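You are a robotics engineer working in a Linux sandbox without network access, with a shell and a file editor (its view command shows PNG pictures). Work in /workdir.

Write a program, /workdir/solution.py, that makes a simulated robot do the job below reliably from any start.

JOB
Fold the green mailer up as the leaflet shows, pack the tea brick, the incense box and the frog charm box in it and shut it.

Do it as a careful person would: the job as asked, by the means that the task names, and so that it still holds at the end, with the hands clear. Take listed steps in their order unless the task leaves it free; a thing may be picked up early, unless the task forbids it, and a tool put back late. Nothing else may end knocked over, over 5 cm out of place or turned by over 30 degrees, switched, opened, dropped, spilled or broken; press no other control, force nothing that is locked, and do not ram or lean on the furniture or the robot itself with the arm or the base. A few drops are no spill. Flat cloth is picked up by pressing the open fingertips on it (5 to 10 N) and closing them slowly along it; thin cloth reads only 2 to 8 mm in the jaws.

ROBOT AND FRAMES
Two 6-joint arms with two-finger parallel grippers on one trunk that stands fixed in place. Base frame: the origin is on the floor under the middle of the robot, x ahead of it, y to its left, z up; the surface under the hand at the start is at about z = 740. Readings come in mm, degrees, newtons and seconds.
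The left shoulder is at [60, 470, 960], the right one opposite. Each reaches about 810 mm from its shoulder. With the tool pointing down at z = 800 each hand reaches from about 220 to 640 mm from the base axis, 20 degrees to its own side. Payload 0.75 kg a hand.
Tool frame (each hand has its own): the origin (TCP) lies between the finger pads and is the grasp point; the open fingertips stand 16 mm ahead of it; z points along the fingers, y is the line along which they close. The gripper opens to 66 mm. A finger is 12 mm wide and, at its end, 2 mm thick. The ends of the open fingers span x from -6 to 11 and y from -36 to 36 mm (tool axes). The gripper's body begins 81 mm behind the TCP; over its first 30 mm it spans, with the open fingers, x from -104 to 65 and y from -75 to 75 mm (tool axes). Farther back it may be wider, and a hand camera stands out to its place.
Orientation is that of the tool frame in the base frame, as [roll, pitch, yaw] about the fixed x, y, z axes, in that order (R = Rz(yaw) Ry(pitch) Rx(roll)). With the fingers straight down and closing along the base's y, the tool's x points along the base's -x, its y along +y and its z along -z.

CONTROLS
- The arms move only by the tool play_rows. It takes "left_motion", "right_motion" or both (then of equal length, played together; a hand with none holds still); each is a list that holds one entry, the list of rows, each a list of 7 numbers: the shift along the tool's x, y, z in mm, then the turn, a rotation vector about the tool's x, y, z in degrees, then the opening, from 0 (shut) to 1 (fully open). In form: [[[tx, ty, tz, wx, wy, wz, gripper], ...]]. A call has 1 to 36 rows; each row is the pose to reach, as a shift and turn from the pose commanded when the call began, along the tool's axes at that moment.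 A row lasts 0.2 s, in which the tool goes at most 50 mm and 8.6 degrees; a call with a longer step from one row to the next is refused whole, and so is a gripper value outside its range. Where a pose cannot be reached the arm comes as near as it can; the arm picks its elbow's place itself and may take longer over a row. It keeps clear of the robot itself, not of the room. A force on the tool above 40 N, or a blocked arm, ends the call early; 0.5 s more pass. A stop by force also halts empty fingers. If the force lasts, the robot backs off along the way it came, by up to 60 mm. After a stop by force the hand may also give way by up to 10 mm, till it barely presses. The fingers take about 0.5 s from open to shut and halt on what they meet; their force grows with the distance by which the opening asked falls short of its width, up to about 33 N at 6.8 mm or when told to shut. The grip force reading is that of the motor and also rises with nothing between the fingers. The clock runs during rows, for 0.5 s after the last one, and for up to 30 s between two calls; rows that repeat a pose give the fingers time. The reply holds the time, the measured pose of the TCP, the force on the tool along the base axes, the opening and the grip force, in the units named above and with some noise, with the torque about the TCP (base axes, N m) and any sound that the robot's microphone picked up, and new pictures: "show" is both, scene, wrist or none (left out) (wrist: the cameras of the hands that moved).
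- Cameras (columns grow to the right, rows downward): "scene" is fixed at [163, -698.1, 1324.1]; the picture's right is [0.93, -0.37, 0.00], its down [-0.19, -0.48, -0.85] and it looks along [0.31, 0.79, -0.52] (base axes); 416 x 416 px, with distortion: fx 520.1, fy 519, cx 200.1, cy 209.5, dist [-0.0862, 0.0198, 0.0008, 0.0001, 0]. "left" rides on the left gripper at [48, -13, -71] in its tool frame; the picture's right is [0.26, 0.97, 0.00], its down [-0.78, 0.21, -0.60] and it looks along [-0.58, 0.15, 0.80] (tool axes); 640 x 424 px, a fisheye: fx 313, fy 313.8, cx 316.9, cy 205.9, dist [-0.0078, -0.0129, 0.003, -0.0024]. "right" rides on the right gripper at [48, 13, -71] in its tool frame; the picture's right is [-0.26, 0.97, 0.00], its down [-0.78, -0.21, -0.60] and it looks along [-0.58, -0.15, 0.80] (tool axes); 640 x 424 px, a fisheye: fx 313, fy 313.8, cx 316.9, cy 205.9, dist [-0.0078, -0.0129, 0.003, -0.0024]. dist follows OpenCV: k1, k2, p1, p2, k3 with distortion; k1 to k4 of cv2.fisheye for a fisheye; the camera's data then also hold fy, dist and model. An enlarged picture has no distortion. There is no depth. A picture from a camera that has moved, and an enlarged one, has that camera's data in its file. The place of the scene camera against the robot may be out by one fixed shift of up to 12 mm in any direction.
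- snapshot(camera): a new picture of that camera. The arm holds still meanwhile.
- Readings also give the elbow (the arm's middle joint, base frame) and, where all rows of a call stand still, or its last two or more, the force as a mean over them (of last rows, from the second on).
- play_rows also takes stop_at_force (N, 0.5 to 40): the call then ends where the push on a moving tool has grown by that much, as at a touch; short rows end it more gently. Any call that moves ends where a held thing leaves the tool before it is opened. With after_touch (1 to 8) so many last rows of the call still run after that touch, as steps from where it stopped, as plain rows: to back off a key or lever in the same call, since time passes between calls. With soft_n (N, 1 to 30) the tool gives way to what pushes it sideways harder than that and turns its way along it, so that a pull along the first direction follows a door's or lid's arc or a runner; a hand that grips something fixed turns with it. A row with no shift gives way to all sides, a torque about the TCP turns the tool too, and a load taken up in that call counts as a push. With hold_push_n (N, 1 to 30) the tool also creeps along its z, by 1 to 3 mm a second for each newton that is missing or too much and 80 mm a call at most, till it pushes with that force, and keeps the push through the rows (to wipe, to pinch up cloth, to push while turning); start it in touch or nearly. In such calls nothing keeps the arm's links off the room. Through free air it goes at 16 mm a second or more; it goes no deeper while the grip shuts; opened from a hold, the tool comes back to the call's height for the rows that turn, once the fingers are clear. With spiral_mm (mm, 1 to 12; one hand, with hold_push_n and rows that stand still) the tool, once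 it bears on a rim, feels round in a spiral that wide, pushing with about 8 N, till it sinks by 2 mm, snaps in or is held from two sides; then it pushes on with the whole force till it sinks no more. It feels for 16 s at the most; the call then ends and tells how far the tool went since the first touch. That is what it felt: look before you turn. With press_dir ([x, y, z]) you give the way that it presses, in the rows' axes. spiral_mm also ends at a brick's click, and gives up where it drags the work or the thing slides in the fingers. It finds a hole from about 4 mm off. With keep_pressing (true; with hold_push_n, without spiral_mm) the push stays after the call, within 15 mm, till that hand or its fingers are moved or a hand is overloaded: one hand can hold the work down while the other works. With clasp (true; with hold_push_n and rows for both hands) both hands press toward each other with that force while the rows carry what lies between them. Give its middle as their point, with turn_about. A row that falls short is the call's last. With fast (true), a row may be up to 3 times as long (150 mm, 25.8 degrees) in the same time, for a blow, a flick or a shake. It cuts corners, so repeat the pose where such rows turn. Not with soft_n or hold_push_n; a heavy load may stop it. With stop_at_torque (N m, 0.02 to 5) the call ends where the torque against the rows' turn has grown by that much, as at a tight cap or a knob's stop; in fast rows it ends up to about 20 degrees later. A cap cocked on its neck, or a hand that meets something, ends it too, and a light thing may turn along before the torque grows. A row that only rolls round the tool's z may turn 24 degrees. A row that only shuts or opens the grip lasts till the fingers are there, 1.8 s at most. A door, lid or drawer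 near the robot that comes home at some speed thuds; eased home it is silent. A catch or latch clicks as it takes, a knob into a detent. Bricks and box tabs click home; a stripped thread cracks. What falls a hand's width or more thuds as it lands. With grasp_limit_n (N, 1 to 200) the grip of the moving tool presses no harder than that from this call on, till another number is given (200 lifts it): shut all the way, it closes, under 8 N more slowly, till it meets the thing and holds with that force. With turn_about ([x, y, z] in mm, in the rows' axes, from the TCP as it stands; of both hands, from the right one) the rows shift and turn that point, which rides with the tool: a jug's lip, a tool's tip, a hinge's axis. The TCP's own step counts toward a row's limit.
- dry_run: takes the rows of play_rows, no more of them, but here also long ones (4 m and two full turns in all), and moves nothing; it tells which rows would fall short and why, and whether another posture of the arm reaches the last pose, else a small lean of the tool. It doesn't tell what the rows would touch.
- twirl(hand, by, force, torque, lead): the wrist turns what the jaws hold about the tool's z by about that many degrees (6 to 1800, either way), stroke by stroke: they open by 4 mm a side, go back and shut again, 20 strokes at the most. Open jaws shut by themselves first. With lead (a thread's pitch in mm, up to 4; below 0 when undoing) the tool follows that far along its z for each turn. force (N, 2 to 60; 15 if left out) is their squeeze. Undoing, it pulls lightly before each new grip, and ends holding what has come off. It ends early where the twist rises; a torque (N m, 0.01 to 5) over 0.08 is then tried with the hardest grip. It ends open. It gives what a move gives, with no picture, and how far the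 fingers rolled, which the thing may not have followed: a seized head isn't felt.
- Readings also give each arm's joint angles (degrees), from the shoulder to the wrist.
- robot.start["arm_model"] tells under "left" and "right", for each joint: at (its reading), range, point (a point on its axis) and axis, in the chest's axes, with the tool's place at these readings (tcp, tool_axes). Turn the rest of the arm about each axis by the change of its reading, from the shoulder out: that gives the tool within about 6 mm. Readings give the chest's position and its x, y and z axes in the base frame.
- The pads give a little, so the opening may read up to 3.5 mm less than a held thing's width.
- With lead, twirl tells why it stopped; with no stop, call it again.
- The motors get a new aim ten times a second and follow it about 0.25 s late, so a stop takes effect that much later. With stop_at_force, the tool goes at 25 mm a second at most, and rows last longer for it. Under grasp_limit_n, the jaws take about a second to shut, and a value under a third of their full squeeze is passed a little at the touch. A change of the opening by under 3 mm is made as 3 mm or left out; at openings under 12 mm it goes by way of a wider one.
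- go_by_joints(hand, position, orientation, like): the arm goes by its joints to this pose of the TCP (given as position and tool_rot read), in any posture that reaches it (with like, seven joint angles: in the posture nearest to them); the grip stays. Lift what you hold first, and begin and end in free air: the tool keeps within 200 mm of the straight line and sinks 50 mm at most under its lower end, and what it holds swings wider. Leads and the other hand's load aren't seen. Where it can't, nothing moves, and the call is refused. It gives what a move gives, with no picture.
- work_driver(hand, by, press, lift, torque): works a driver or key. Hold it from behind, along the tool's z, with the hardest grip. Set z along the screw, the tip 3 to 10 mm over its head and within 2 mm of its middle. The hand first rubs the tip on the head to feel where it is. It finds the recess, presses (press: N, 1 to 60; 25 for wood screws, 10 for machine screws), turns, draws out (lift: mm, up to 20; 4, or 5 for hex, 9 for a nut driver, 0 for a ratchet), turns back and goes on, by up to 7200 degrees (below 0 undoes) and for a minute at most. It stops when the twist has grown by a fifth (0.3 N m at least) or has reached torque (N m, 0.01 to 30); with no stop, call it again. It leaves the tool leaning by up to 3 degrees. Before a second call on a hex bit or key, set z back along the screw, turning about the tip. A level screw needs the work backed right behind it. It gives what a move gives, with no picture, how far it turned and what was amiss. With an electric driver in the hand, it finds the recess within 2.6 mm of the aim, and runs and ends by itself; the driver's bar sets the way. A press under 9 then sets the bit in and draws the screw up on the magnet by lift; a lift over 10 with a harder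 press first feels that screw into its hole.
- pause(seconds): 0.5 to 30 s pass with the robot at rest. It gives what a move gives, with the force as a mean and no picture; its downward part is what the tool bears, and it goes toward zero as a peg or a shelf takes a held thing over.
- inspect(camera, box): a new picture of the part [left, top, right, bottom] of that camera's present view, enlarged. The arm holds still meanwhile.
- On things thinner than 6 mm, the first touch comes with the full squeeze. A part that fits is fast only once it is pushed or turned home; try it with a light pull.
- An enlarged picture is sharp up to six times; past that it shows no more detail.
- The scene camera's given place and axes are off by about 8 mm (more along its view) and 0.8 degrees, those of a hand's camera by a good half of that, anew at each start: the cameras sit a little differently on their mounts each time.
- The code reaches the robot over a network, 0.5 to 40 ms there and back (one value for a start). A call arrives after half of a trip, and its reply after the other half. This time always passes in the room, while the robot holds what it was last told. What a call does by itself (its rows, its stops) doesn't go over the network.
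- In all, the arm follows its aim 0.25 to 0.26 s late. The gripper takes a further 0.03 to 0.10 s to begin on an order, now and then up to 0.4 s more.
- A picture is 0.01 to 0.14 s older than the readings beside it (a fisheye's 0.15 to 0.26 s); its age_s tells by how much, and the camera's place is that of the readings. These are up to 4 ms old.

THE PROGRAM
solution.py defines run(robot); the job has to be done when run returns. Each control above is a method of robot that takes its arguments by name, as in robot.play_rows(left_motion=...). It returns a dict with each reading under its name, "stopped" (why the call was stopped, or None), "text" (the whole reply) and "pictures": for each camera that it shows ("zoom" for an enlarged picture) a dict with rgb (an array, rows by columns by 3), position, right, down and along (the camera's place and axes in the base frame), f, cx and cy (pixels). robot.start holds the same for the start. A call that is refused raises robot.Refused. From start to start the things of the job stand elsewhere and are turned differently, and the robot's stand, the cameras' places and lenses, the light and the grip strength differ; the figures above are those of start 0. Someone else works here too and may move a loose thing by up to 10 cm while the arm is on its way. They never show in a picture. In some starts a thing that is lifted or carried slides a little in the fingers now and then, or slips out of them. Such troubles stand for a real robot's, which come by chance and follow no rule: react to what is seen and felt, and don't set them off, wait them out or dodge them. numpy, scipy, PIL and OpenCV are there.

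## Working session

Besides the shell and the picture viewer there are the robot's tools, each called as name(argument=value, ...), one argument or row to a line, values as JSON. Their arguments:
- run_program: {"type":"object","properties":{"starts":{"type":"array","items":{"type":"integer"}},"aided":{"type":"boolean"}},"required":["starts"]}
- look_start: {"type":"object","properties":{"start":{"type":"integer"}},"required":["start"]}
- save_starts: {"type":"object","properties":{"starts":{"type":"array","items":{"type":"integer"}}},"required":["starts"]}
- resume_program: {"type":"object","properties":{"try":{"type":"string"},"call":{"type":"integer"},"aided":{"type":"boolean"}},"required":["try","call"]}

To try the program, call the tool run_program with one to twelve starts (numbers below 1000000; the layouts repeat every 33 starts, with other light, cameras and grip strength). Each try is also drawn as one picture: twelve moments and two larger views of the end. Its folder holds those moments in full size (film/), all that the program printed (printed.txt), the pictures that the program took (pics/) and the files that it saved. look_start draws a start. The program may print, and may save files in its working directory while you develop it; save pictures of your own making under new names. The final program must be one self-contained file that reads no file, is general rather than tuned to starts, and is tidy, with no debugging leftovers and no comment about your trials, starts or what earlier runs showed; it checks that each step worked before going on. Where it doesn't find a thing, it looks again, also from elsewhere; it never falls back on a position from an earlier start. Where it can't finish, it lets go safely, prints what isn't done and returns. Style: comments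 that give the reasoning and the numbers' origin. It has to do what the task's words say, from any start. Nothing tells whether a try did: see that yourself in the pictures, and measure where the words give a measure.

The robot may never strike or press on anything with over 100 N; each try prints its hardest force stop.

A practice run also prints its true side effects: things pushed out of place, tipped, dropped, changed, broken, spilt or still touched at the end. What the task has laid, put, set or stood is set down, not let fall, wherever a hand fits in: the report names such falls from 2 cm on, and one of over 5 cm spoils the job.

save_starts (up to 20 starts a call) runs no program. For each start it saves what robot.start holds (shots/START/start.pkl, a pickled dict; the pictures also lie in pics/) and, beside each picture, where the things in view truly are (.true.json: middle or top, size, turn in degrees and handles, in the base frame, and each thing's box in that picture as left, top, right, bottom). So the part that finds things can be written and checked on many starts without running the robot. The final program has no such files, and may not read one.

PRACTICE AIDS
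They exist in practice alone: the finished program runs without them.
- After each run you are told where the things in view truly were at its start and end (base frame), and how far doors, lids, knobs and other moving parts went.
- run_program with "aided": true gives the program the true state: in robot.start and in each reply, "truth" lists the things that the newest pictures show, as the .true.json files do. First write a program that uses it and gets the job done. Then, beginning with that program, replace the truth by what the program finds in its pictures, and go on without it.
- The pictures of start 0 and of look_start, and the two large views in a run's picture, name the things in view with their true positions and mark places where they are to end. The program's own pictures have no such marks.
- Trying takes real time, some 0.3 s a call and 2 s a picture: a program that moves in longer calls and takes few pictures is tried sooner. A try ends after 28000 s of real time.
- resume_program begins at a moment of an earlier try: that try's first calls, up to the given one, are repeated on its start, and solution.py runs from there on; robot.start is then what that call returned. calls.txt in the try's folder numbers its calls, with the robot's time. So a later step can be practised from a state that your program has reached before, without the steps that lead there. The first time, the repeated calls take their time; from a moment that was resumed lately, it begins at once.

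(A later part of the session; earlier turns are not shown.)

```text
truly, parts that move: green mailer right inner wall turns from 90 (shut) to 0 (open) degrees: -0 at the start, -0 to 112.6 on the way, 87.1 at the end; green mailer right back ear turns from 90 (shut) to 0 (open) degrees: 0 at the start, -29.5 to 170.5 on the way, 89.5 at the end; green mailer left front ear turns from 90 (shut) to 0 (open) degrees: -0 at the start, -27.5 to 172 on the way, 89.4 at the end; green mailer right lid wing turns from 90 (shut) to 0 (open) degrees: 0 at the start, 0 to 168.1 on the way, 92 at the end; green mailer right wall top turns from 90 (shut) to 0 (open) degrees: -0 at the start, -0.6 to 107.3 on the way, 92.3 at the end; green mailer front wall turns from 90 (shut) to 0 (open) degrees: 0 at the start, 0 to 148.6 on the way, 89.2 at the end; green mailer left outer wall turns from 90 (shut) to 0 (open) degrees: -0 at the start, -0.1 to 90.4 on the way, 89.6 at the end; green mailer right outer wall turns from 90 (shut) to 0 (open) degrees: -0 at the start, -0 to 90.4 on the way, 89.6 at the end
The mailer is folded, packed and shut.

start 150: the program ran to its end; ended at 1931 s after 653 calls; force stops 0; side effects: none; picture: runs/127_start150/film.png
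truly, at the start (base frame, mm): green mailer middle [311.0, -37.0, 741.0], turned -87.0 degrees; tea brick middle [470.0, 244.0, 748.0], turned 100.0 degrees; green mailer inside top [315.0, -37.0, 743.0], turned -87.0 degrees; incense box middle [585.0, -205.0, 748.0], turned -34.0 degrees; frog charm box middle [539.0, -322.0, 748.0], turned -45.0 degrees; green mailer right inner wall middle [321.0, -232.0, 741.0], turned to -0.0 degrees (shut 90.0, open 0.0); green mailer right wall top middle [319.0, -196.0, 741.0], turned to -0.0 degrees (shut 90.0, open 0.0); green mailer left back ear middle [388.0, 74.0, 741.0], turned to 0.0 degrees (shut 90.0, open 0.0); green mailer left outer wall middle [305.0, 85.0, 741.0], turned to -0.0 degrees (shut 90.0, open 0.0); green mailer right back ear middle [399.0, -140.0, 741.0], turned to 0.0 degrees (shut 90.0, open 0.0); green mailer right outer wall middle [317.0, -159.0, 741.0], turned to -0.0 degrees (shut 90.0, open 0.0); green mailer left wall top middle [303.0, 122.0, 741.0], turned to -0.0 degrees (shut 90.0, open 0.0); green mailer back wall middle [395.0, -33.0, 741.0], turned to -0.0 degrees (shut 90.0, open 0.0); green mailer left inner wall middle [301.0, 158.0, 741.0], turned to -0.0 degrees (shut 90.0, open 0.0); green mailer right lid wing middle [482.0, -130.0, 741.0], turned to 0.0 degrees (shut 90.0, open 0.0); green mailer left front ear middle [223.0, 66.0, 741.0], turned to -0.0 degrees (shut 90.0, open 0.0)
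truly, at the end (base frame, mm): green mailer left wall top middle [392.0, 91.0, 808.0], turned to 94.8 degrees (shut 90.0, open 0.0); green mailer right wall top middle [394.0, -79.0, 809.0], turned to 89.8 degrees (shut 90.0, open 0.0); green mailer left outer wall middle [392.0, 95.0, 775.0], turned to 89.6 degrees (shut 90.0, open 0.0); green mailer left lid wing middle [394.0, 82.0, 782.0], turned to 93.0 degrees (shut 90.0, open 0.0); green mailer left inner wall middle [392.0, 88.0, 775.0], turned to 84.6 degrees (shut 90.0, open 0.0); green mailer right outer wall middle [394.0, -82.0, 775.0], turned to 89.6 degrees (shut 90.0, open 0.0); green mailer right lid wing middle [396.0, -70.0, 782.0], turned to 91.7 degrees (shut 90.0, open 0.0); green mailer right inner wall middle [394.0, -75.0, 776.0], turned to 89.6 degrees (shut 90.0, open 0.0); green mailer lid middle [393.0, 6.0, 806.0], turned to 91.5 degrees (shut 90.0, open 0.0); green mailer front wall middle [342.0, 6.0, 775.0], turned to 89.2 degrees (shut 90.0, open 0.0); green mailer tuck flap middle [345.0, 6.0, 774.0], turned to 88.1 degrees (shut 90.0, open 0.0); green mailer back wall middle [443.0, 7.0, 775.0], turned to 91.1 degrees (shut 90.0, open 0.0); white mug lid middle [345.0, 490.0, 755.0], turned -90.0 degrees; small yellow cup middle [360.0, -500.0, 759.0], turned -90.0 degrees; small teal cup middle [450.0, -500.0, 759.0], turned -90.0 degrees; small white cup middle [540.0, -500.0, 759.0], turned -90.0 degrees
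truly, parts that move: green mailer right inner wall turns from 90 (shut) to 0 (open) degrees: -0 at the start, -0 to 111.4 on the way, 89.6 at the end; green mailer right wall top turns from 90 (shut) to 0 (open) degrees: -0 at the start, -0.2 to 101.1 on the way, 89.8 at the end; green mailer left back ear turns from 90 (shut) to 0 (open) degrees: 0 at the start, -30.1 to 172 on the way, 89.5 at the end; green mailer left outer wall turns from 90 (shut) to 0 (open) degrees: -0 at the start, -0 to 90.4 on the way, 89.6 at the end; green mailer right back ear turns from 90 (shut) to 0 (open) degrees: 0 at the start, -30.1 to 168.8 on the way, 89.5 at the end; green mailer right outer wall turns from 90 (shut) to 0 (open) degrees: -0 at the start, -0.1 to 90.4 on the way, 89.6 at the end; green mailer left wall top turns from 90 (shut) to 0 (open) degrees: -0 at the start, -0.6 to 113.4 on the way, 94.8 at the end; green mailer back wall turns from 90 (shut) to 0 (open) degrees: -0 at the start, -0 to 149.5 on the way, 91.1 at the end
The mailer is folded, packed and shut.
```

```bash
cd /workdir; cat runs/127_start148/calls.txt; ls src; cat src/mk.sh; sed -n 2130,2250p solution.py
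```

```text
1 0.8 s go_by_joints
2 1.5 s go_by_joints
3 4.2 s play_rows
a_math.py
b_arm.py
c_card.py
d_see.py
dry.py
e_move.py
f_job.py
g_fold.py
h_shut.py
i_pack.py
j_plan.py
k_look.py
mk.sh
s_run.py
t1.py
t2.py
t3.py
t4.py
t5.py
t6.py
t7.py
t8.py
t9.py
ta.py
tb.py
tc.py
z_dev.py
#!/bin/bash
# [ST="088_start25@382 088_start5@side1"] mk.sh trial.py embeds those states;  mk.sh alone builds the final program
cd /workdir/src; cat [a-s]_*.py > ../solution.py
if [ -n "$1" ]; then
  if [ -n "$ST" ]; then python3 - >> ../solution.py <<PY
import glob,sys,os,pickle
out=[]
for spec in '$ST'.split():
    d,name=spec.split('@'); d='/workdir/runs/'+d; marks=[l.split() for l in open(d+'/marks.txt')]
    n=int(name if name.isdigit() else dict(marks)[name]); f=f'{d}/at_{n}.pkl'
    if not os.path.exists(f):
        st=pickle.load(open(d+'/state_%s.pkl'%[m for m,c in marks if int(c)<=n][-1],'rb'))
        e=[x for x in pickle.load(open(d+'/log.pkl','rb')) if x['n']==n][0]
        if name.isdigit():
            for k in(1,-1): st['arms'][k].update(e['arm'][k])
            st['mailer']=e['mailer']; st['rest'].update(n=n,side=e['side'],seen={},t=e.get('time',0))
        pickle.dump(st,open(f,'wb'))
    out.append(open(f,'rb').read()); print(spec,n,file=sys.stderr)
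print('STATE=',out)
PY
  fi
  cat z_dev.py "$@" >> ../solution.py
else
  sed -i -E '/^\s*self\.(report\w*|peek\w*|mark)\(/d' ../solution.py
  python3 - <<'PY'
import re
s=open('/workdir/solution.py').read()
s=re.sub(r'(?<=\S)\n+(    # -- )',r'\n\n\1',s)
s=re.sub(r'(?<=\S)\n+(# ------|def run)',r'\n\n\n\1',s)
open('/workdir/solution.py','w').write(s.rstrip()+'\n')
PY
fi
python3 -m py_compile ../solution.py
        tea, side = self.items[0], np.sign(self.items[0].at[1])
        for item, y, height in zip(self.items, (23, -28, 16), (0, 0, tea.size[2])):
            self.achieve(f'packing the {item.name}',
                         (lambda _: self.put_in(item, y * side, height), lambda: self.is_inside(item)),
                         tries=7, on_items=True)
            self.packed.append(item)
        self.things.clear()

    def fold_and_shut(self, tried):
        """A wing that has caught on something may be bent back, which is hard to see edge on: it is folded anew."""
        last = self.lid_side()  # that hand goes on to shut it
        if self.fold('lid') < 15:  # beyond that the wings are already in the box
            self.face(1)
            self.achieve('folding the tuck flap', (lambda n: self.fold_tuck(112 + 8 * n), self.bent_by(45, 'tuck')))
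            for side in (-last, last):
                self.face(side)
                if tried:
                    self.fold_wing(172)
                self.achieve('folding the wings', (lambda n: self.fold_wing(171 + n), self.bent_by(86, ('wing', 1))))
        self.face(last)
        self.shut()

    def close_lid(self):
        self.achieve('shutting the lid', (self.fold_and_shut, self.bent_by(64, 'lid')),
                     (lambda _: self.press_lid(), self.bent_by(88, 'lid')))
        if min(map(self.fold, ('tuck', ('wing', 1), ('wing', -1)))) < 60:
            raise Trouble('a flap of the lid has stayed outside')

    # -- Looking

    def picture(self, arm):
        _, q, picture = self.photo(arm)
        return arm.camera(picture, q)

    def watch(self, arm):
        picture = shifted(self.picture(arm), arm.watch_error)
        picture['votes'][arm.other_green & (picture['votes'] > 0)] = 0
        return picture

    def locate(self, *pictures):
        """The free hands step back and look where the mailer is and how it is folded. If they can make no sense of
        what they see, a hand that holds it lets go and looks too."""
        free = [arm for arm in self.arms.values() if not (arm.push.any() or arm.load)]
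        for arm in free:
            self.stand_back(arm)
        if not self.stirred:
            return
        guesses, views = [self.mailer, *self.earlier], list(map(self.watch, free))
        self.mailer, misfit = track_mailer([*views, *pictures], guesses, self.creases)
        if len(views) == 2 and self.packed == self.items:
            likeness, angle = lid_by_print(views, self.mailer)
            if likeness > .6:
                self.mailer = self.mailer.changed({'lid': angle})
        self.earlier, self.stirred = [], False
        if misfit > 1000 and any(arm.push.any() for arm in self.arms.values()):
            self.earlier = guesses
            self.hands_off()
            self.locate()

    def sees(self, item, picture, around, reach, least=.64):
        """Whether the item shows in the picture, noting where. Other things on the table match by 0.55 at the most.
        Glare or distance may leave less than that, which is still enough near the place where the item was last."""
        worth, at, yaw = find_item(picture, item, around, reach)
        moved = np.inf if item.at is None else norm((at - item.at)[:2])
        least = min(least, .35 if moved < 8 else .5 if moved < 110 else 1)
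        if worth > least:
            item.at, item.yaw = at, yaw
            self.things[item.name] = item.cloud()
        return worth > least

    def find_items(self):
        """Each hand looks over its half of the table, from one place after another while an item is missing."""
        missing = [item for item in self.items if item not in self.packed]
        for q, arm in itertools.product(self.SEARCH, self.arms.values()):
            if missing:
                self.stand_back(self.arms[-arm.sign])
                self.swing(arm, vec(*q), 1)
                picture = self.picture(arm)
                missing = [item for item in missing if not self.sees(item, picture, (450, 200 * arm.sign, TABLE), 270)]
        self.hands_off()
        for item in missing:
            if not (self.locked and self.look_inside(item, CARD)):
                raise Trouble(f'the {item.name} is not to be seen')

    def look_at(self, item, arm):
        """A hand that is over the item looks at it, and around it as far as someone may have moved it."""
        return self.sees(item, self.picture(arm), item.at, 120)

    def look_inside(self, item, height):
        """A hand looks down into the mailer. Glare may hide part of an item, but nothing else there is like it."""
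        arm = self.arms[1]
        self.hands_off()
        self.face(1)
        self.approach(arm, [Pose((-20, 0, 125), upright(180, -self.LEAN), 1)])
        found = self.sees(item, self.picture(arm), self.mailer.origin + height * UP, 80, .45)
        self.stand_back(arm)
        return found


def run(robot):
    """Takes the steps in the leaflet's order; each raises Trouble if it cannot be seen to have worked."""
    job = Job(robot)
    to_do = [('finding the mailer', job.survey),
             ('finding the three boxes', job.find_items),
             ('making room', job.make_room),
             ('raising the front and back walls', job.raise_walls),
             ('folding the ears in', job.fold_ears),
             ('making the side walls', job.make_sides),
             ('packing the three boxes', job.pack),
             ('shutting the mailer', job.close_lid)]
    try:
        while to_do:
            to_do[0][1]()
            del to_do[0]
        print('The mailer is folded, packed and shut.')
    except Exception as error:  # whatever it was, the hands have to let go
        print(f'Gave up: {error}. Not done: {", ".join(what for what, _ in to_do)}.')
        try:
            job.recover()
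        except Exception as error:
            print(f'The hands are not clear: {error}.')
```

View /workdir/runs/127_start148/film.png

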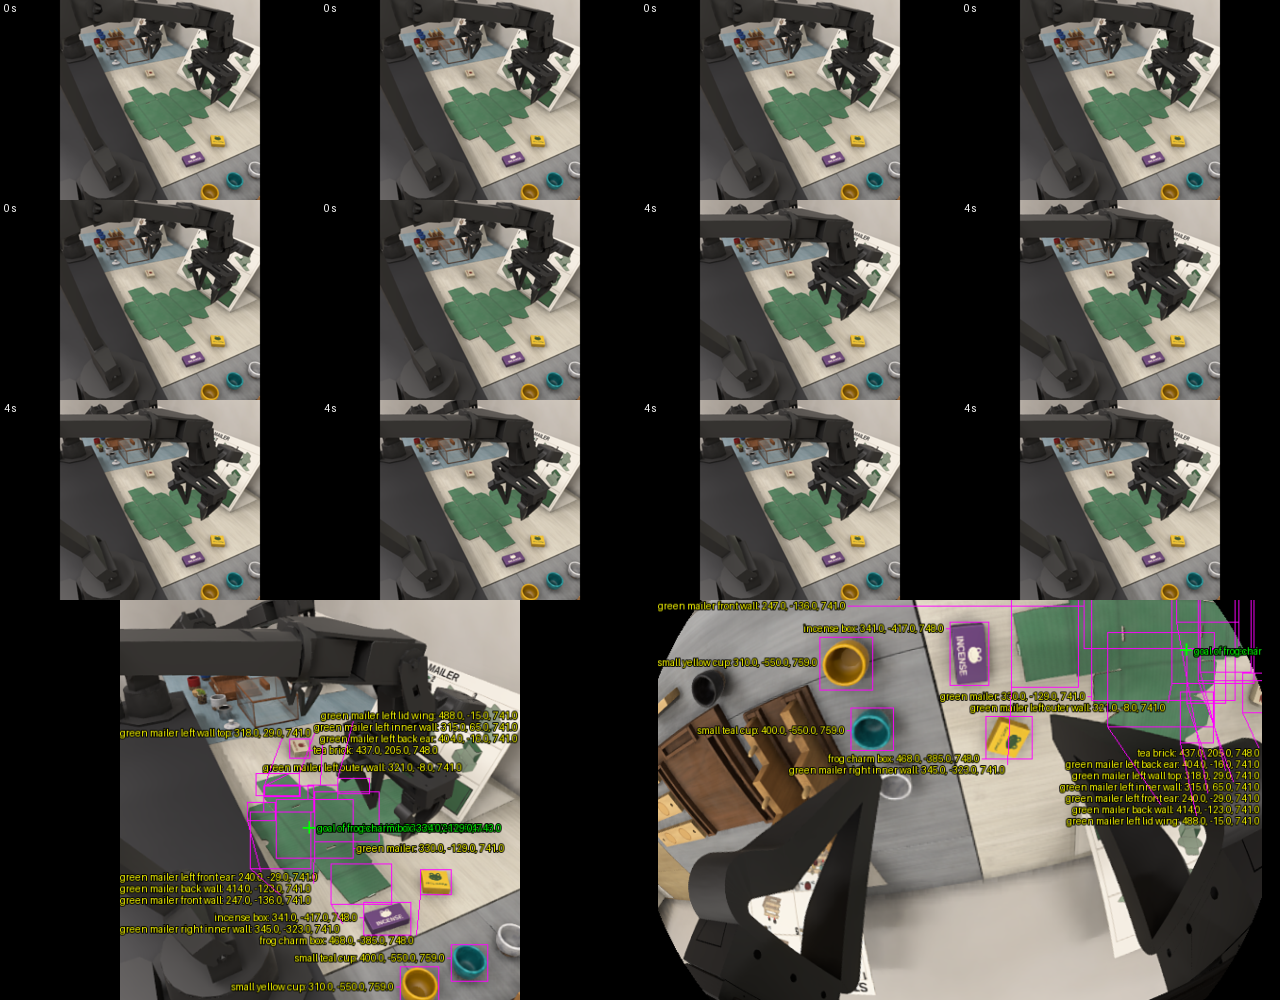

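save_starts(
  starts=[148],
)

```text
shots/148: start.pkl, pics/000_scene.true.json, pics/000_right.true.json, pics/000_left.true.json
```

```bash
cd /workdir; python3 - <<'E'
import pickle
s=pickle.load(open('shots/148/start.pkl','rb'))
for k,v in s.items():
    if k not in('pictures','arm_model','text','truth'): print(k,v)
for h in('left','right'):
    print(s['arm_model'][h])
E
grep -n "def \|^class " src/b_arm.py src/e_move.py src/f_job.py src/j_plan.py; grep -n "kink" src/[a-s]_*.py
```

```text
stopped None
time 0.0
left_position [353.5, -11.1, 973.9]
left_tool_rot [179.2, -0.5, 179.9]
left_wrist_force [1.1, -0.7, -1.0]
left_ft_torque [0.09, 0.02, 0.01]
left_finger_gap 65.9
left_finger_force 0.0
left_joint angles [58.6, 57.2, 0.0, 13.0, 0.0, 110.7, 58.5]
left_elbow [208.1, 227.1, 1072.1]
right_position [375.4, -394.4, 998.2]
right_tool_rot [-179.8, -0.5, -179.9]
right_wrist_force [-0.5, -0.8, 0.0]
right_ft_torque [0.0, 0.0, 0.01]
right_finger_gap 65.9
right_finger_force 0.1
right_joint angles [13.5, -4.9, 0.0, 107.7, -0.1, 77.8, 13.4]
right_elbow [93.0, -462.0, 1263.9]
chest position [0.0, -0.0, 960.1]
chest axes [[1.0, 0.0, 0.0], [0.0, 1.0, 0.0], [0.0, 0.0, 1.0]]
{'at': [58.6, 57.25, 0.0, 13.02, 0.01, 110.72, 58.49], 'range': [[-175.0, 175.0], [-104.0, 70.0], [0.0, 0.0], [2.0, 178.0], [-175.0, 175.0], [-105.0, 126.0], [-175.0, 175.0]], 'point': [[60.0, 470.0, -48.1], [60.0, 470.0, 0.0], [60.0, 470.0, 0.0], [208.2, 227.1, 112.2], [306.3, 66.4, 179.7], [355.3, -13.9, 213.5], [354.4, -12.4, 108.8]], 'axis': [[0.0, 0.0, -1.0], [0.8536, 0.5209, 0.0], [0.0, 0.0, 0.0], [0.8536, 0.5209, 0.0], [-0.4904, 0.8035, -0.3376], [0.8536, 0.5209, -0.0001], [0.0091, -0.0147, 0.9999]], 'slides': [False, False, False, False, False, False, False], 'tcp': [353.6, -11.0, 13.8], 'tool_axes':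 [[-1.0, 0.0012, 0.0083], [0.0013, 0.9999, 0.0147], [-0.0083, 0.0147, -0.9999]]}
{'at': [13.54, -4.93, 0.0, 107.65, -0.08, 77.84, 13.37], 'range': [[-175.0, 175.0], [-104.0, 70.0], [0.0, 0.0], [2.0, 178.0], [-175.0, 175.0], [-105.0, 126.0], [-175.0, 175.0]], 'point': [[60.0, -470.0, -48.0], [60.0, -470.0, 0.0], [60.0, -470.0, 0.0], [92.6, -462.2, 304.0], [282.3, -416.5, 260.0], [377.1, -393.6, 237.9], [376.1, -394.0, 133.2]], 'axis': [[0.0, 0.0, 1.0], [-0.2341, 0.9722, 0.0], [0.0, 0.0, 0.0], [-0.2341, 0.9722, 0.0], [0.9483, 0.2283, -0.2202], [-0.2344, 0.9721, -0.0013], [-0.0092, -0.0036, -1.0]], 'slides': [False, False, False, False, False, False, False], 'tcp': [375.4, -394.4, 38.2], 'tool_axes': [[-1.0, -0.0025, 0.0084], [-0.0025, 1.0, -0.0035], [-0.0084, -0.0036, -1.0]]}
src/b_arm.py:16:def block_points(low, high, spacing=12):
src/b_arm.py:26:def hand_points(tcp, axes, grip):
src/b_arm.py:31:def hand_distance(tcp, axes, grip, points):
src/b_arm.py:45:def deck_distance(points):
src/b_arm.py:51:def leaflet_distance(points):
src/b_arm.py:56:def clutter_distance(points):
src/b_arm.py:61:class Arm:
src/b_arm.py:66:    def __init__(self, start, name):
src/b_arm.py:86:    def chain(self, q):
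src/b_arm.py:99:    def jacobian(self, q):
src/b_arm.py:103:    def read(self, reply):
src/b_arm.py:117:    def pose(self, q, errors=None):
src/b_arm.py:123:    def postures(self, tcp, tool):
src/b_arm.py:139:    def margin(self, q):
src/b_arm.py:142:    def ease(self, q):
src/b_arm.py:146:    def command(self, q, heading):
src/b_arm.py:160:    def camera(self, picture, q, errors=None):
src/e_move.py:4:class Pose:
src/e_move.py:8:    def __init__(self, at, axes, grip=0., push=NONE):
src/e_move.py:11:    def moved(self, step=NONE, **changes):
src/e_move.py:14:    def turned(self, point, vector):
src/e_move.py:19:def finger_at(point, axes, toward, grip=1., push=NONE):
src/e_move.py:24:def through(pose_for, *keys):
src/e_move.py:31:class Hands:
src/e_move.py:37:    def __init__(self, robot):
src/e_move.py:49:    def face(self, side):
src/e_move.py:53:    def call(self, control, **arguments):
src/e_move.py:62:    def photo(self, arm):
src/e_move.py:67:    def frame(self):
src/e_move.py:70:    def to_base(self, pose):
src/e_move.py:74:    def pose_of(self, arm, q):
src/e_move.py:79:    def where(self, arm):
src/e_move.py:82:    def aim(self, arm):
src/e_move.py:85:    def by_joints(self, arm, q):
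src/e_move.py:94:    def anchor(self, arm, q=None):
src/e_move.py:104:    def track(self, arm, poses, speed=15, spin=5, q=None):
src/e_move.py:121:    def play(self, tracks, slips=True, **options):
src/e_move.py:176:    def go(self, arm, *poses, speed=15, spin=5, **options):
src/e_move.py:179:    def go_both(self, own, other, speed=15, spin=5):
src/e_move.py:182:    def obstacles(self, arm, without=()):
src/e_move.py:191:    def room(self, arm, q, grip, cloud):
src/e_move.py:198:    def route(self, arm, goal, grips):
src/e_move.py:204:        def rows_apart(a, b):
src/e_move.py:207:        def leg(a, b):
src/e_move.py:219:        def grow(tree, target):
src/e_move.py:239:    def swing(self, arm, q, grip):
src/e_move.py:256:    def rehearse(self, arm, poses):
src/e_move.py:267:    def approach(self, arm, poses):
src/e_move.py:274:    def park(self, arm):
src/e_move.py:277:    def sweep(self, arm, poses):
src/e_move.py:285:    def free_poses(self, arm, points, hand, card):
src/f_job.py:4:class Job(Hands):
src/f_job.py:20:    def survey(self):
src/f_job.py:39:    def learn_watch(self, views):
src/j_plan.py:3:    def recover(self):
src/j_plan.py:16:    def put_back(self, arm):
src/j_plan.py:24:    def achieve(self, what, *stages, tries=4, on_items=False):
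src/j_plan.py:50:    def bent_by(self, angle, *creases):
src/j_plan.py:53:    def place_blank(self, x, y, yaw):
src/j_plan.py:67:    def astray(self, x, y, yaw):
src/j_plan.py:71:    def keep_in_place(self, limit):
src/j_plan.py:76:    def make_room(self):
src/j_plan.py:79:        def bother(slant):
src/j_plan.py:95:    def raise_walls(self):
src/j_plan.py:114:    def fold_ears(self):
src/j_plan.py:122:    def make_sides(self):
src/j_plan.py:137:    def is_inside(self, item):
src/j_plan.py:140:    def pack(self):
src/j_plan.py:154:    def fold_and_shut(self, tried):
src/j_plan.py:170:    def close_lid(self):
src/b_arm.py:75:        self.kink = atan2(norm(upper[:2]), upper[2]) - model['at'][1]
src/b_arm.py:92:        elbow = self.shoulder + self.upper * waist @ vec(sin(q[1] + self.kink), 0, cos(q[1] + self.kink))
src/b_arm.py:135:        found = [vec(-self.sign * bearing, upper - self.kink, fore - upper + self.kink, -self.sign * wrap(roll + half),
src/b_arm.py:144:        return min(self.margin(q) + 15, abs(q[4]), q[2] - self.kink)
src/e_move.py:215:                if arm.margin(q) < 1 or q[2] - arm.kink < 15 or self.room(arm, q, grip, cloud) < need:
```

```bash
cd /workdir; cat src/b_arm.py; sed -n 1,75p src/e_move.py; cat src/dry.py
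```

```text
# ---------------------------------------------------------------------------------------------------------------
# Arms and hands

# The hand in its tool frame, measured in the cameras' pictures. A finger tapers: for each z, its least and
# greatest x and its thickness. The blocks are the finger rail, the motor, the two cameras and the wrist.
TIP = vec(3.5, 0, 16)
FINGER = np.array([(-72, -23, 24, 31), (-62, -23, 24, 31), (-50, -31, 32, 27), (-41, -27, 28, 26), (-29, -22, 21, 23),
                   (-14, -14.5, 16, 16.5), (4, -6, 11, 8), (10, -2.5, 8, 4.5), (16, .5, 6.5, 1.5)])
BLOCKS = np.array([[(-30, -79, -98), (30, 79, -72)], [(-42, -36, -135), (35, 36, -72)],
                   [(35, -24, -92), (63, 24, -70)], [(-118, -23, -130), (-75, 23, -97)],
                   [(-85, -20, -136), (-40, 20, -110)], [(-30, -30, -230), (30, 30, -135)]], float)
# The trunk's deck overhangs the near edge of the table: how far it juts out, and its lower and upper side.
DECK = (175, 815, 855)


def block_points(low, high, spacing=12):
    axes = [np.linspace(a, b, int((b - a) / spacing) + 2) for a, b in zip(low, high)]
    points = np.stack(np.meshgrid(*axes, indexing='ij'), -1).reshape(-1, 3)
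    return points[((points == low) | (points == high)).any(1)]


BODY_POINTS = np.vstack([block_points(*block) for block in BLOCKS])
FINGER_POINTS = np.array([(x, y, z) for z, a, b, t in FINGER for x in np.linspace(a, b, 4) for y in (0, t / 2, t)])


def hand_points(tcp, axes, grip):
    finger = FINGER_POINTS + 33 * grip * Y
    return np.vstack([finger, finger * [1, -1, 1], BODY_POINTS]) @ axes.T + tcp


def hand_distance(tcp, axes, grip, points):
    """How near the given points come to a hand; 0 where one is inside it, and 50 at most."""
    local = (points - tcp) @ axes
    local = local[(np.abs(local + (28, 0, 107)) < (140, 130, 173)).all(1)]
    if not len(local):
        return 50.0
    outside = np.maximum(np.abs(local - BLOCKS.mean(1)[:, None]) - np.diff(BLOCKS, axis=1) / 2, 0)
    body = np.sqrt(np.einsum('bpk,bpk->bp', outside, outside).min())
    x, y, z = local[:, 0], np.abs(local[:, 1]) - 33 * grip, local[:, 2]
    low, high, thick = (np.interp(z, FINGER[:, 0], FINGER[:, k]) for k in (1, 2, 3))
    gaps = np.c_[.9 * np.maximum(low - x, x - high), np.maximum(-y, .9 * (y - thick)), np.maximum(z - 16, -72 - z)]
    return min(body, np.linalg.norm(np.maximum(gaps, 0), axis=1).min(), 50.0)


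def deck_distance(points):
    front, low, high = DECK
    above = np.maximum(points[:, 2] - high, low - points[:, 2])
    return np.hypot(np.maximum(points[:, 0] - front, 0), np.maximum(above, 0)).min()


def leaflet_distance(points):
    """The leaflet leans back by 30 degrees behind the work, so the hands keep on this side of such a plane."""
    return ((580 - points[:, 0]) * cos(30) + (points[:, 2] - TABLE) * sin(30)).min()


def clutter_distance(points):
    """Other people's things stand at the table's two ends, up to 130 mm high."""
    return np.maximum(330 - np.abs(points[:, 1]), points[:, 2] - TABLE - 130).min()


class Arm:
    """One arm: its kinematics, its calibration and what it was last told."""

    REAL = [0, 1, 3, 4, 5, 6]  # the third of the seven joints listed is fixed

    def __init__(self, start, name):
        model = start['arm_model'][name]
        points = np.array(model['point'])[self.REAL]
        self.name, self.sign = name, 1 if name == 'left' else -1
        self.limits = np.array(model['range'])[self.REAL]
        self.shoulder = points[1] + np.round(start['chest position'])
        upper = points[2] - points[1]
        self.upper, self.fore = norm(upper), norm(points[4] - points[2])
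        self.reach = norm(model['tcp'] - points[4])
        self.kink = atan2(norm(upper[:2]), upper[2]) - model['at'][1]
        # What the readings are off by: six joint zeros, the arm's foot, the camera's place and its turn.
        self.errors = np.zeros(15)
        self.read(start)
        self.goal, self.sent = self.q.copy(), self.q.copy()
        self.grip, self.push = self.gap / 66, NONE
        self.load = None  # the item that it carries
        # For the posture from which it watches the mailer: what its camera is still off by, and where it sees
        # green that is not the mailer's.
        self.watch_error, self.other_green = np.zeros(6), None

    def chain(self, q):
        """TCP, tool axes, and a point and the axis of each joint."""
        waist = rz(-self.sign * q[0])
        forearm = waist @ ry(q[1] + q[2])
        rolled = forearm @ rz(-self.sign * q[3])
        tool = rolled @ ry(q[4]) @ rz(-self.sign * q[5])
        elbow = self.shoulder + self.upper * waist @ vec(sin(q[1] + self.kink), 0, cos(q[1] + self.kink))
        wrist = elbow + self.fore * forearm[:, 2]
        points = np.array([self.shoulder, self.shoulder, elbow, wrist, wrist, wrist])
        axes = np.array([-self.sign * UP, waist[:, 1], waist[:, 1], -self.sign * forearm[:, 2], rolled[:, 1],
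                         -self.sign * tool[:, 2]])
        return wrist + self.reach * tool[:, 2], tool, points, axes

    def jacobian(self, q):
        tcp, _, points, axes = self.chain(q)
        return np.vstack([np.radians(np.cross(axes, tcp - points).T), axes.T])

    def read(self, reply):
        """Take the readings over. The pose is given more finely than the joints, so it refines them."""
        if self.name + '_position' not in reply:
            return
        q = np.array(reply[self.name + '_joint angles'])[self.REAL]
        tcp, tool = self.chain(q)[:2]
        seen = Rotation.from_euler('xyz', reply[self.name + '_tool_rot'], degrees=True).as_matrix()
        miss = np.r_[reply[self.name + '_position'] - tcp, turn_of(seen @ tool.T)]
        weight = vec(10, 10, 10, 20, 20, 20)
        system = np.vstack([self.jacobian(q) * weight[:, None], 30 * np.eye(6)])
        self.q = q + np.linalg.lstsq(system, np.r_[miss * weight, np.zeros(6)], rcond=None)[0]
        self.gap = reply[self.name + '_finger_gap']
        self.force = np.array(reply[self.name + '_wrist_force'])

    def pose(self, q, errors=None):
        """Where the TCP and its axes truly are when the joints read q."""
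        errors = self.errors if errors is None else errors
        tcp, tool = self.chain(q + errors[:6])[:2]
        return tcp + errors[6:9], tool

    def postures(self, tcp, tool):
        """The joint readings that give this true pose: none, or the wrist bent either way."""
        to_wrist = tcp - self.errors[6:9] - self.reach * tool[:, 2] - self.shoulder
        span, bearing = norm(to_wrist), atan2(to_wrist[1], to_wrist[0])
        if span > self.upper + self.fore - 2 or span < 100:
            return []
        slope = atan2(norm(to_wrist[:2]), to_wrist[2])
        upper = slope - np.degrees(np.arccos((self.upper ** 2 + span ** 2 - self.fore ** 2) / (2 * self.upper * span)))
        fore = slope + np.degrees(np.arccos((self.fore ** 2 + span ** 2 - self.upper ** 2) / (2 * self.fore * span)))
        rest = (rz(bearing) @ ry(fore)).T @ tool
        roll, bend = atan2(rest[1, 2], rest[0, 2]), atan2(norm(rest[:2, 2]), rest[2, 2])
        spin = atan2(rest[2, 1], -rest[2, 0])
        found = [vec(-self.sign * bearing, upper - self.kink, fore - upper + self.kink, -self.sign * wrap(roll + half),
                     way * bend, -self.sign * wrap(spin + half)) - self.errors[:6] for half, way in ((0, 1), (180, -1))]
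        return [q for q in found if self.margin(q) > 1]

    def margin(self, q):
        return min((q - self.limits[:, 0]).min(), (self.limits[:, 1] - q).min())

    def ease(self, q):
        """Degrees to spare before a joint's stop, or the stretched elbow or wrist, where control gets poor."""
        return min(self.margin(q) + 15, abs(q[4]), q[2] - self.kink)

    def command(self, q, heading):
        """The joints to ask for so that the soft arm is at q and exerts self.push, its joints going the ways `heading`.

        Sag, friction band and stiffness (N m per degree) are fitted to the gap between commands and readings.
        """
        tcp, _, points, axes = self.chain(q)
        at_wrist, at_tcp = (-(np.cross(p - points, UP) * axes).sum(1) for p in (points[4], tcp))
        sag = vec(0, -1.22 * at_wrist[1] / 400, -.33 * at_wrist[2] / 250, -.0023 * at_tcp[3], -.001 * at_tcp[4], 0)
        band = vec(.18, 1.05 * at_wrist[1] / 400, .4 * at_wrist[2] / 250, .15, .25, .15)
        torque = np.cross(axes, tcp - points) @ self.push / 1000
        # Under load the friction is less sure, so a lead that would take from the push is left out.
        heading = np.where(heading * torque < -.3, 0, heading)
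        return q + sag + band * heading + torque / vec(2.6, 3.8, 6.2, 1.1, 2.2, .5)

    def camera(self, picture, q, errors=None):
        """A picture of the hand's camera, with the camera put where it truly was."""
        errors = self.errors if errors is None else errors
        (read_at, read_axes), (at, axes) = self.chain(q)[:2], self.pose(q, errors)
        change = axes @ turn(errors[12:]) @ read_axes.T
        place = at + axes @ (read_axes.T @ (picture['position'] - read_at) + errors[9:12])
        return dict(picture, position=place, **{k: change @ picture[k] for k in ('right', 'down', 'along')})


# ---------------------------------------------------------------------------------------------------------------
# Moving the hands

class Pose:
    """A hand's pose in the mailer's frame: the point midway between the fingertips, the tool's axes, the opening
    (0 to 1) and the force that the hand is to exert."""

    def __init__(self, at, axes, grip=0., push=NONE):
        self.at, self.axes, self.grip, self.push = np.array(at, float), axes, grip, np.array(push, float)

    def moved(self, step=NONE, **changes):
        return Pose(**{**vars(self), 'at': self.at + step, **changes})

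    def turned(self, point, vector):
        spin = turn(vector)
        return Pose(point + spin @ (self.at - point), spin @ self.axes, self.grip, self.push)


def finger_at(point, axes, toward, grip=1., push=NONE):
    """The pose that puts the end of one finger's pad at `point`: the finger that the other lies `toward` from."""
    return Pose(point + axes[:, 1] * np.sign(axes[:, 1] @ toward) * 33 * grip, axes, grip, push)


def through(pose_for, *keys):
    """Poses for numbers that go from key to key, by 6 at the most at a time."""
    keys = np.array(keys, float)
    between = [a + k * (b - a) for a, b in zip(keys, keys[1:]) for k in steps(0, 1, 6 / max(*np.abs(b - a), 6))]
    return [pose_for(*numbers) for numbers in (keys[0], *between)]


class Hands:
    """Moves the two hands. Poses are written for the left hand and side; face(-1) mirrors them for the right."""

    PARK = vec(5, -25, 125, 0, 75, 0)  # joints: folded up high over the arm's own side
    PACE = vec(2.2, 2.2, 1.6, .9, 1, .8) / 6  # rows per degree of each joint: about 25 mm a row at the hand

    def __init__(self, robot):
        self.robot = robot
        self.arms = {1: Arm(robot.start, 'left'), -1: Arm(robot.start, 'right')}
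        self.mailer, self.things, self.locked = None, {}, set()  # locked: the sides whose tabs have clicked
        self.earlier = []  # the other shapes and places that the mailer may have kept since the last look
        self.creases = list(CREASES)  # those that can still move
        self.packed = []
        self.station = None  # where the mailer is to lie for the step at hand
        self.stirred = True  # whether a hand has moved since the last look
        self.items = [Item(*item) for item in ITEMS]
        self.face(1)

    def face(self, side):
        self.side, self.mirror = side, np.diag([1., side, 1.])
        self.own, self.other = self.arms[side], self.arms[-side]

    def call(self, control, **arguments):
        reply = getattr(self.robot, control)(**arguments)
        for arm in self.arms.values():
            arm.read(reply)
        if re.search('heard:.*click', reply['text']):
            self.locked.add(self.side)
        self.stirred |= control != 'snapshot'
        return reply

    def photo(self, arm):
        picture = developed(self.call('snapshot', camera=arm.name)['pictures'][arm.name])
        return arm, arm.q.copy(), picture

    @property
    def frame(self):
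        return rz(self.mailer.yaw) @ self.mirror

    def to_base(self, pose):
        axes = self.frame @ pose.axes @ self.mirror
        return self.mailer.origin + self.frame @ pose.at - axes @ TIP, axes

    def pose_of(self, arm, q):
        tcp, axes = arm.pose(q)
# [L=layout] dry.py trial.py : runs a trial without the robot, printing margins per move
import pickle,glob,sys,time,os,hashlib
H=hashlib.md5()
open('/workdir/tmp/all%d.py'%os.getpid(),'w').write(src:=''.join(open(f).read() for f in sorted(glob.glob('/workdir/src/[a-s]_*.py'))+['/workdir/src/z_dev.py']+sys.argv[1:2]))
os.rename('/workdir/tmp/all%d.py'%os.getpid(),'/workdir/tmp/all.py')
exec(compile(src,'/workdir/tmp/all.py','exec'))
LAY=pickle.load(open('/workdir/tmp/lay.pkl','rb')); V=int(os.environ.get('V',1))
class Fake:
    start=pickle.load(open('/workdir/shots/14/start.pkl','rb'))
    class Refused(Exception): pass
class Dry(Dev):
    def __init__(s,L):
        super().__init__(Fake); s.T={}; s.lay=LAY[L]; t=s.lay['green mailer']; s.mailer=Mailer(*t['centre'][:2],wrap(t['yaw']+90)); s.acc={}; s.rows=0
        if M: s.mailer=Mailer(*M)
        s.low={}
        for a in s.arms.values(): a.goal=a.q=a.sent=s.PARK.copy()
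    def call(s,c,**k):
        H.update(repr((c,{n:(np.round(v,2)+0).tolist() if n.endswith('motion') else v for n,v in sorted(k.items())})).encode())
        for a in s.arms.values():
            a.q=a.goal.copy(); a.force=-a.push; a.gap=a.grip*66 or (s.want if k.get('grasp_limit_n')==8 or a.load else 55 if k.get('grasp_limit_n',9)<=3 else 2)
        s.locked|={s.side} if s.own.push[2]<-20 and s.aim(s.own).at[2]>65 and s.fold(('side',1))>85 else set(); s.t+=.5+.2*max([len(v[0]) for n,v in k.items() if n.endswith('motion')]+[0]); s.n+=1
        return {'stopped':None,'text':''}
    def photo(s,a): pass
    def by_joints(s,a,q): a.goal=a.q=a.sent=q.copy()
    def play(s,tr,**o):
        for a,rows in tr.items():
            ot=s.arms[-a.sign]; O=hand_points(*ot.pose(ot.goal),ot.grip)
            for q,g,_ in rows:
                p,R=a.pose(q); P=hand_points(p,R,g)
                v=[a.ease(q),deck_distance(P),hand_distance(p,R,g,O) if len(tr)==1 else 60,P[-len(BODY_POINTS):,2].min()-TABLE,leaflet_distance(P),np.abs(P[P[:,2]<TABLE+45,1]).max(initial=0)*-1]
                s.acc[a.name]=np.minimum(s.acc.get(a.name,[999]*6),v)
        super().play(tr,**o)
    def say(s,*w):
        if V or w[0] in('TROUBLE',) or str(w[1:2])=="('aside',)": print(*[round(x,1) if isinstance(x,float) else x for x in w])
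    def report_stage(s,what,stage,tried):
        s.what=what[:3]+what.split()[-1][:4] if what else ''
        if s.acc: s.say('      ease/deck/hand/table/leaf/low y',*[f"{h} {v.round().astype(int)}" for h,v in s.acc.items()]); s.acc={}
        s.say('#',what,s.side,stage,tried,'t',s.t)
    def peek(s,tag=''):
        if V>1: s.report_stage(tag,'','')
    def rehearse(s,a,p):
        r=super().rehearse(a,p)
        if sys._getframe(1).f_code.co_name=='approach': s.low[s.what]=min(s.low.get(s.what,99),round(r[0]))
        return r
    def picture(s,a): pass
    def watch(s,a): pass
    def report_look(s,*a): pass
    def mark(s,n): pass
    def sees(s,i,*a):
        if i.at is None: s.true_item(i)
        s.want=i.size[1]; s.things[i.name]=i.cloud(); return True
    def bring_in_reach(s,i): a=i.at; super().bring_in_reach(i); print('drag',i.name,fm(i.at[:2]-a[:2]))
    def true_item(s,i):
        t=s.lay[i.name]; i.at,i.yaw=vec(*t['centre'][:2],TABLE),t['yaw']; s.things[i.name]=i.cloud()
    def tie(s): pass
    def survey(s): pass
track_mailer=lambda p,g,c:(g[0],0)
Ms=eval('['+os.environ.get('M','None')+']'); Ms=Ms if Ms[0] is None or hasattr(Ms[0],'__len__') else [Ms]
for L,M in itertools.product(eval(os.environ.get('L','22')+','),Ms):
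    t=time.time(); b=Dry(L); b.what=''
    try: trial(b); r='ok'
    except Trouble as e: b.report_trouble(e); r='FAIL'
    print('layout',L,M or '',r,'cpu %.0f'%(time.time()-t),'sim %.0f'%b.t,'calls',b.n,H.hexdigest()[:8],*([f'{k}={v}' for k,v in b.low.items() if v<24] if M else []),flush=True)
```

```bash
cd /workdir; sed -n 75,121p src/e_move.py; sed -n 255,285p src/e_move.py; sed -n 1,62p src/f_job.py; sed -n 1,50p src/j_plan.py; grep -n "def hands_off" -A16 src/[a-s]_*.py; grep -n "def stand_back" -A25 src/[a-s]_*.py
```

```text
        tcp, axes = arm.pose(q)
        return Pose(self.frame.T @ (tcp + axes @ TIP - self.mailer.origin), self.frame.T @ axes @ self.mirror,
                    arm.grip, self.frame.T @ arm.push)

    def where(self, arm):
        return self.pose_of(arm, arm.q)

    def aim(self, arm):
        return self.pose_of(arm, arm.goal)

    def by_joints(self, arm, q):
        tcp, axes = arm.chain(q)[:2]
        try:
            self.call('go_by_joints', hand=arm.name, position=tcp.tolist(), like=np.insert(q, 2, 0).tolist(),
                      orientation=Rotation.from_matrix(axes).as_euler('xyz', degrees=True).tolist())
        except self.robot.Refused as refusal:
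            raise Trouble(f'a move was refused: {refusal}')
        arm.sent = q

    def anchor(self, arm, q=None):
        """Rows count from the pose last commanded, which is unknown at first and after a stop. A move by joints
        makes it known: to the command q, or else to where the arm stands."""
        if q is None:
            arm.goal, arm.push = arm.q.copy(), NONE
        try:
            self.by_joints(arm, arm.command(arm.q, 0) if q is None else q)
        except Trouble:
            arm.sent = arm.command(arm.q, 0)

    def track(self, arm, poses, speed=15, spin=5, q=None):
        """Rows (joints, opening, force) along straight lines through the poses, from the arm's goal or from q."""
        last, q = (self.aim(arm), arm.goal) if q is None else (poses[0], q)
        rows = []
        for pose in poses:
            change = turn_of(last.axes.T @ pose.axes)
            for k in steps(0, 1, 1 / max(1, norm(pose.at - last.at) / speed, norm(change) / spin)):
                between = Pose(last.at + k * (pose.at - last.at), last.axes @ turn(k * change))
                nearby = [p for p in arm.postures(*self.to_base(between)) if np.abs(p - q).max() < 45]
                if not nearby:
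                    raise Trouble(f'the {arm.name} hand cannot reach {between.at.round()}')
                q = nearby[0]
                rows.append((q, last.grip + k * (pose.grip - last.grip),
                             self.frame @ (last.push + k * (pose.push - last.push))))
            last = pose
        return rows

    def play(self, tracks, slips=True, **options):

    def rehearse(self, arm, poses):
        """The best posture for a stroke: degrees to spare along it, and its rows."""
        best = (0, None)
        for q in arm.postures(*self.to_base(poses[0])):
            try:
                rows = self.track(arm, poses, 25, 10, q)
            except Trouble:
                continue
            best = max(best, (min(arm.ease(row[0]) for row in rows), rows), key=lambda option: option[0])
        return best

    def approach(self, arm, poses):
        """Goes to the first of the poses, in the posture that suits the whole stroke."""
        ease, rows = self.rehearse(arm, poses)
        if ease < 15:
            raise Trouble(f'the {arm.name} hand cannot make its stroke')
        self.swing(arm, rows[0][0], poses[0].grip)

    def park(self, arm):
        self.swing(arm, self.PARK, arm.grip)

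    def sweep(self, arm, poses):
        """Points on all that the hand passes through in a stroke."""
        rows = self.rehearse(arm, poses)[1]
        if not rows:
            raise Trouble(f'the {arm.name} hand cannot make its stroke')
        points = np.vstack([hand_points(*arm.pose(q), grip) for q, grip, _ in rows])
        return points[np.unique(np.floor(points / 11), axis=0, return_index=True)[1]]

    def free_poses(self, arm, points, hand, card):
# ---------------------------------------------------------------------------------------------------------------
# The job

class Job(Hands):
    """The leaflet's steps. Strokes are laid out on the die-cut, and their leans are those that keep the hand's body
    off the standing card. Their forces are what the creases and the tabs take, and stay under the 40 N stop."""

    # Joints from which a hand sees the blank. They differ as much as they can, so that the views tell the
    # errors of the arm's joints apart from those of the camera's mount.
    SURVEY = [(45, 5, 100, 0, 65, -20), (69, 39, 59, -36, 85, -112), (39, 54, 42, 9, 90, -144),
              (26, 30, 98, 51, 77, -43), (28, 1, 142, 70, 54, -42), (38, 21, 128, 149, 30, 75),
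              (74, 45, 58, -13, 85, 76), (60, 5, 95, 0, 75, 40)]
    # From here a hand sees the whole mailer past its open fingers, and is out of the other's way.
    WATCH = (14, 5, 120, 66, 67, 18)
    # From the first of these it sees most of its own half of the table, and from the others all of that from nearer.
    SEARCH = [(42, -26, 120, -4, 51, 129), (39, 2, 114, 20, 34, 130), (27, 19, 92, 31, 56, 73),
              (30, 17, 74, 6, 101, 11), (42, 25, 75, -23, 78, -130), (36, 18, 104, -45, 59, -124),
              (21, 2, 122, -43, 37, -113)]

    def survey(self):
        """Looks at the flat blank from many postures, which places it and calibrates both arms against it."""
        for arm in self.arms.values():
            self.anchor(arm)
        self.park(self.arms[-1])
        for _ in range(3):
            views = []
            for arm in self.arms.values():
                for q in self.SURVEY + [self.SEARCH[0], self.WATCH]:
                    self.swing(arm, vec(*q), 1)
                    views.append(self.photo(arm))
                self.park(arm)
            mailer, _ = search_blank([arm.camera(picture, q) for arm, q, picture in views])
            mailer, agreeing = fit_arms(views, mailer)
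            if agreeing >= 6:
                self.mailer = mailer
                return self.learn_watch(views[len(self.SURVEY) + 1::len(views) // 2])
        raise Trouble('the flat mailer was not found')

    def learn_watch(self, views):
        """The calibration leaves up to 3 mm in any one posture. For the one used most, that is taken out too."""
        for arm, q, picture in views:
            picture = arm.camera(picture, q)
            change = fit_camera(picture, self.mailer, (10, 5, 3, 3))
            arm.watch_error = np.zeros(6) if change is None else change
            arm.other_green = Sight(shifted(picture, arm.watch_error), self.mailer).other_green()

    # -- The steps in their order

    def recover(self):
        """After a step has gone wrong: whatever is carried is set down, and both hands back off."""
        for arm in self.arms.values():
            try:
                if arm.load and arm.gap > 20:
                    self.put_back(arm)
                arm.load = None
                if not np.allclose(arm.goal, self.WATCH, atol=3):
                    self.let_go(arm)
            except Trouble:
                self.anchor(arm)
        self.hands_off()

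    def put_back(self, arm):
        """Lowers the item that the arm carries to the table, or to the mailer's floor if it is over that."""
        pose = self.aim(arm)
        if abs(pose.at[0]) < 100 and 45 < abs(pose.at[1]) < 150:
            pose = pose.moved(Y * (170 * np.sign(pose.at[1]) - pose.at[1]))
        self.go(arm, pose, pose.moved((CARD + 5 - pose.at[2]) * UP), speed=6)
        self.release(arm, 5)

    def achieve(self, what, *stages, tries=4, on_items=False):
        """Works through the stages (action, test), looking after each action which is the last whose test holds.
        An action is told how often it has been tried. Actions on the items look at their results themselves."""
        tried = [0] * len(stages)
        while True:
            if not on_items:
                self.locate()
            stage = max((k + 1 for k, (_, test) in enumerate(stages) if test()), default=0)
            self.report_stage(what, stage, tried)
            if stage == len(stages):
                return
            if tried[stage] == tries:
                raise Trouble(what)
            try:
                if not on_items:
                    self.keep_in_place(1 if tried[stage] else 2.2)
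                stages[stage][0](tried[stage])
            except Trouble as trouble:
                self.report_trouble(trouble)
                print(f'A setback in {what}: {trouble}.')
                self.recover()
                if on_items:
                    self.locate()
                    self.find_items()
            tried[stage] += 1

    def bent_by(self, angle, *creases):
src/g_fold.py:85:    def hands_off(self):
src/g_fold.py-86-        for arm in self.arms.values():
src/g_fold.py-87-            if arm.push.any():
src/g_fold.py-88-                self.let_go(arm)
src/g_fold.py-89-        for arm in self.arms.values():
src/g_fold.py-90-            self.stand_back(arm)
src/g_fold.py-91-
src/g_fold.py-92-    def press(self, arm, force):
src/g_fold.py-93-        """Leans on what lies under the hand."""
src/g_fold.py-94-        arm.goal = arm.q.copy()
src/g_fold.py-95-        self.play({arm: [(arm.goal, arm.grip, -k * force * UP) for k in (.5, 1)]})
src/g_fold.py-96-        if abs(arm.force[2] - force) > 4:
src/g_fold.py-97-            self.play({arm: [(arm.goal, arm.grip, arm.push + np.clip(arm.force[2] - force, -8, 8) * UP)]})
src/g_fold.py-98-        self.report('press', (self.frame.T @ arm.force).round())
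src/g_fold.py-99-
src/g_fold.py-100-    def bear_down(self, arm, down, force):
src/g_fold.py-101-        """Comes down through three poses, the last part slowly, and presses."""
src/g_fold.py:82:    def stand_back(self, arm):
src/g_fold.py-83-        self.swing(arm, vec(*self.WATCH), 1)
src/g_fold.py-84-
src/g_fold.py-85-    def hands_off(self):
src/g_fold.py-86-        for arm in self.arms.values():
src/g_fold.py-87-            if arm.push.any():
src/g_fold.py-88-                self.let_go(arm)
src/g_fold.py-89-        for arm in self.arms.values():
src/g_fold.py-90-            self.stand_back(arm)
src/g_fold.py-91-
src/g_fold.py-92-    def press(self, arm, force):
src/g_fold.py-93-        """Leans on what lies under the hand."""
src/g_fold.py-94-        arm.goal = arm.q.copy()
src/g_fold.py-95-        self.play({arm: [(arm.goal, arm.grip, -k * force * UP) for k in (.5, 1)]})
src/g_fold.py-96-        if abs(arm.force[2] - force) > 4:
src/g_fold.py-97-            self.play({arm: [(arm.goal, arm.grip, arm.push + np.clip(arm.force[2] - force, -8, 8) * UP)]})
src/g_fold.py-98-        self.report('press', (self.frame.T @ arm.force).round())
src/g_fold.py-99-
src/g_fold.py-100-    def bear_down(self, arm, down, force):
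src/g_fold.py-101-        """Comes down through three poses, the last part slowly, and presses."""
src/g_fold.py-102-        self.approach(arm, down)
src/g_fold.py-103-        self.go(arm, down[1], speed=10)
src/g_fold.py-104-        self.go(arm, down[2], speed=2)
src/g_fold.py-105-        self.press(arm, force)
src/g_fold.py-106-
src/g_fold.py-107-    def check_hold(self, *pictures):
--
src/g_fold.py:381:    def stand_back_wall(self):
src/g_fold.py-382-        """Folding the ears has bent the back wall out again: a push on the lid's wing stands it up."""
src/g_fold.py-383-        self.face(self.lid_side())
src/g_fold.py-384-        first = self.fold('back') - 12
src/g_fold.py-385-
src/g_fold.py-386-        def stroke(stance):
src/g_fold.py-387-            axes = rz(-28) @ upright(stance[0], 0, 60 + stance[1] / 2)
src/g_fold.py-388-            poses = [Pose(self.spot(('wing', 1), vec(WALL + 112, 116, -2), {'back': a}), axes)
src/g_fold.py-389-                     for a in [first, *steps(first, 96, 4)]]
src/g_fold.py-390-            return [poses[0].moved(-50 * axes[:, 2]), *poses], [poses[-6], poses[-6].moved(-50 * axes[:, 2])]
src/g_fold.py-391-        stances = itertools.product(range(0, 360, 30), ASIDE)
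src/g_fold.py-392-        self.push_over(Flap(['back'], 'back', (LID, 0)), BASE_POINTS + [(0, -125)], stances, stroke)
src/g_fold.py-393-
src/g_fold.py-394-    # -- The side walls
src/g_fold.py-395-
src/g_fold.py-396-    def hold_front(self, avoid, depth=17, force=10):
src/g_fold.py-397-        """The other hand pinches the front wall, stands it up and bears down on it, which holds the whole box. The
src/g_fold.py-398-        wall is kept 2 degrees short of upright: at 1 degree past, it jams the strip that tops a side wall."""
src/g_fold.py-399-        arm, first = self.other, self.fold('front')
src/g_fold.py-400-
src/g_fold.py-401-        def stroke(look, aside):
src/g_fold.py-402-            # As far out as the finger's flank, which widens by 25 degrees, still misses the side wall.
src/g_fold.py-403-            y = -74 - depth * sin(aside) / cos(aside) + (3 + .47 * depth / cos(aside)) / cos(aside)
src/g_fold.py-404-
src/g_fold.py-405-            def at(angle, grip=0.):
src/g_fold.py-406-                pose = Pose((-117.8 + depth, y, CARD / 2), ry(-90) @ upright(look, 0, aside), grip)
```

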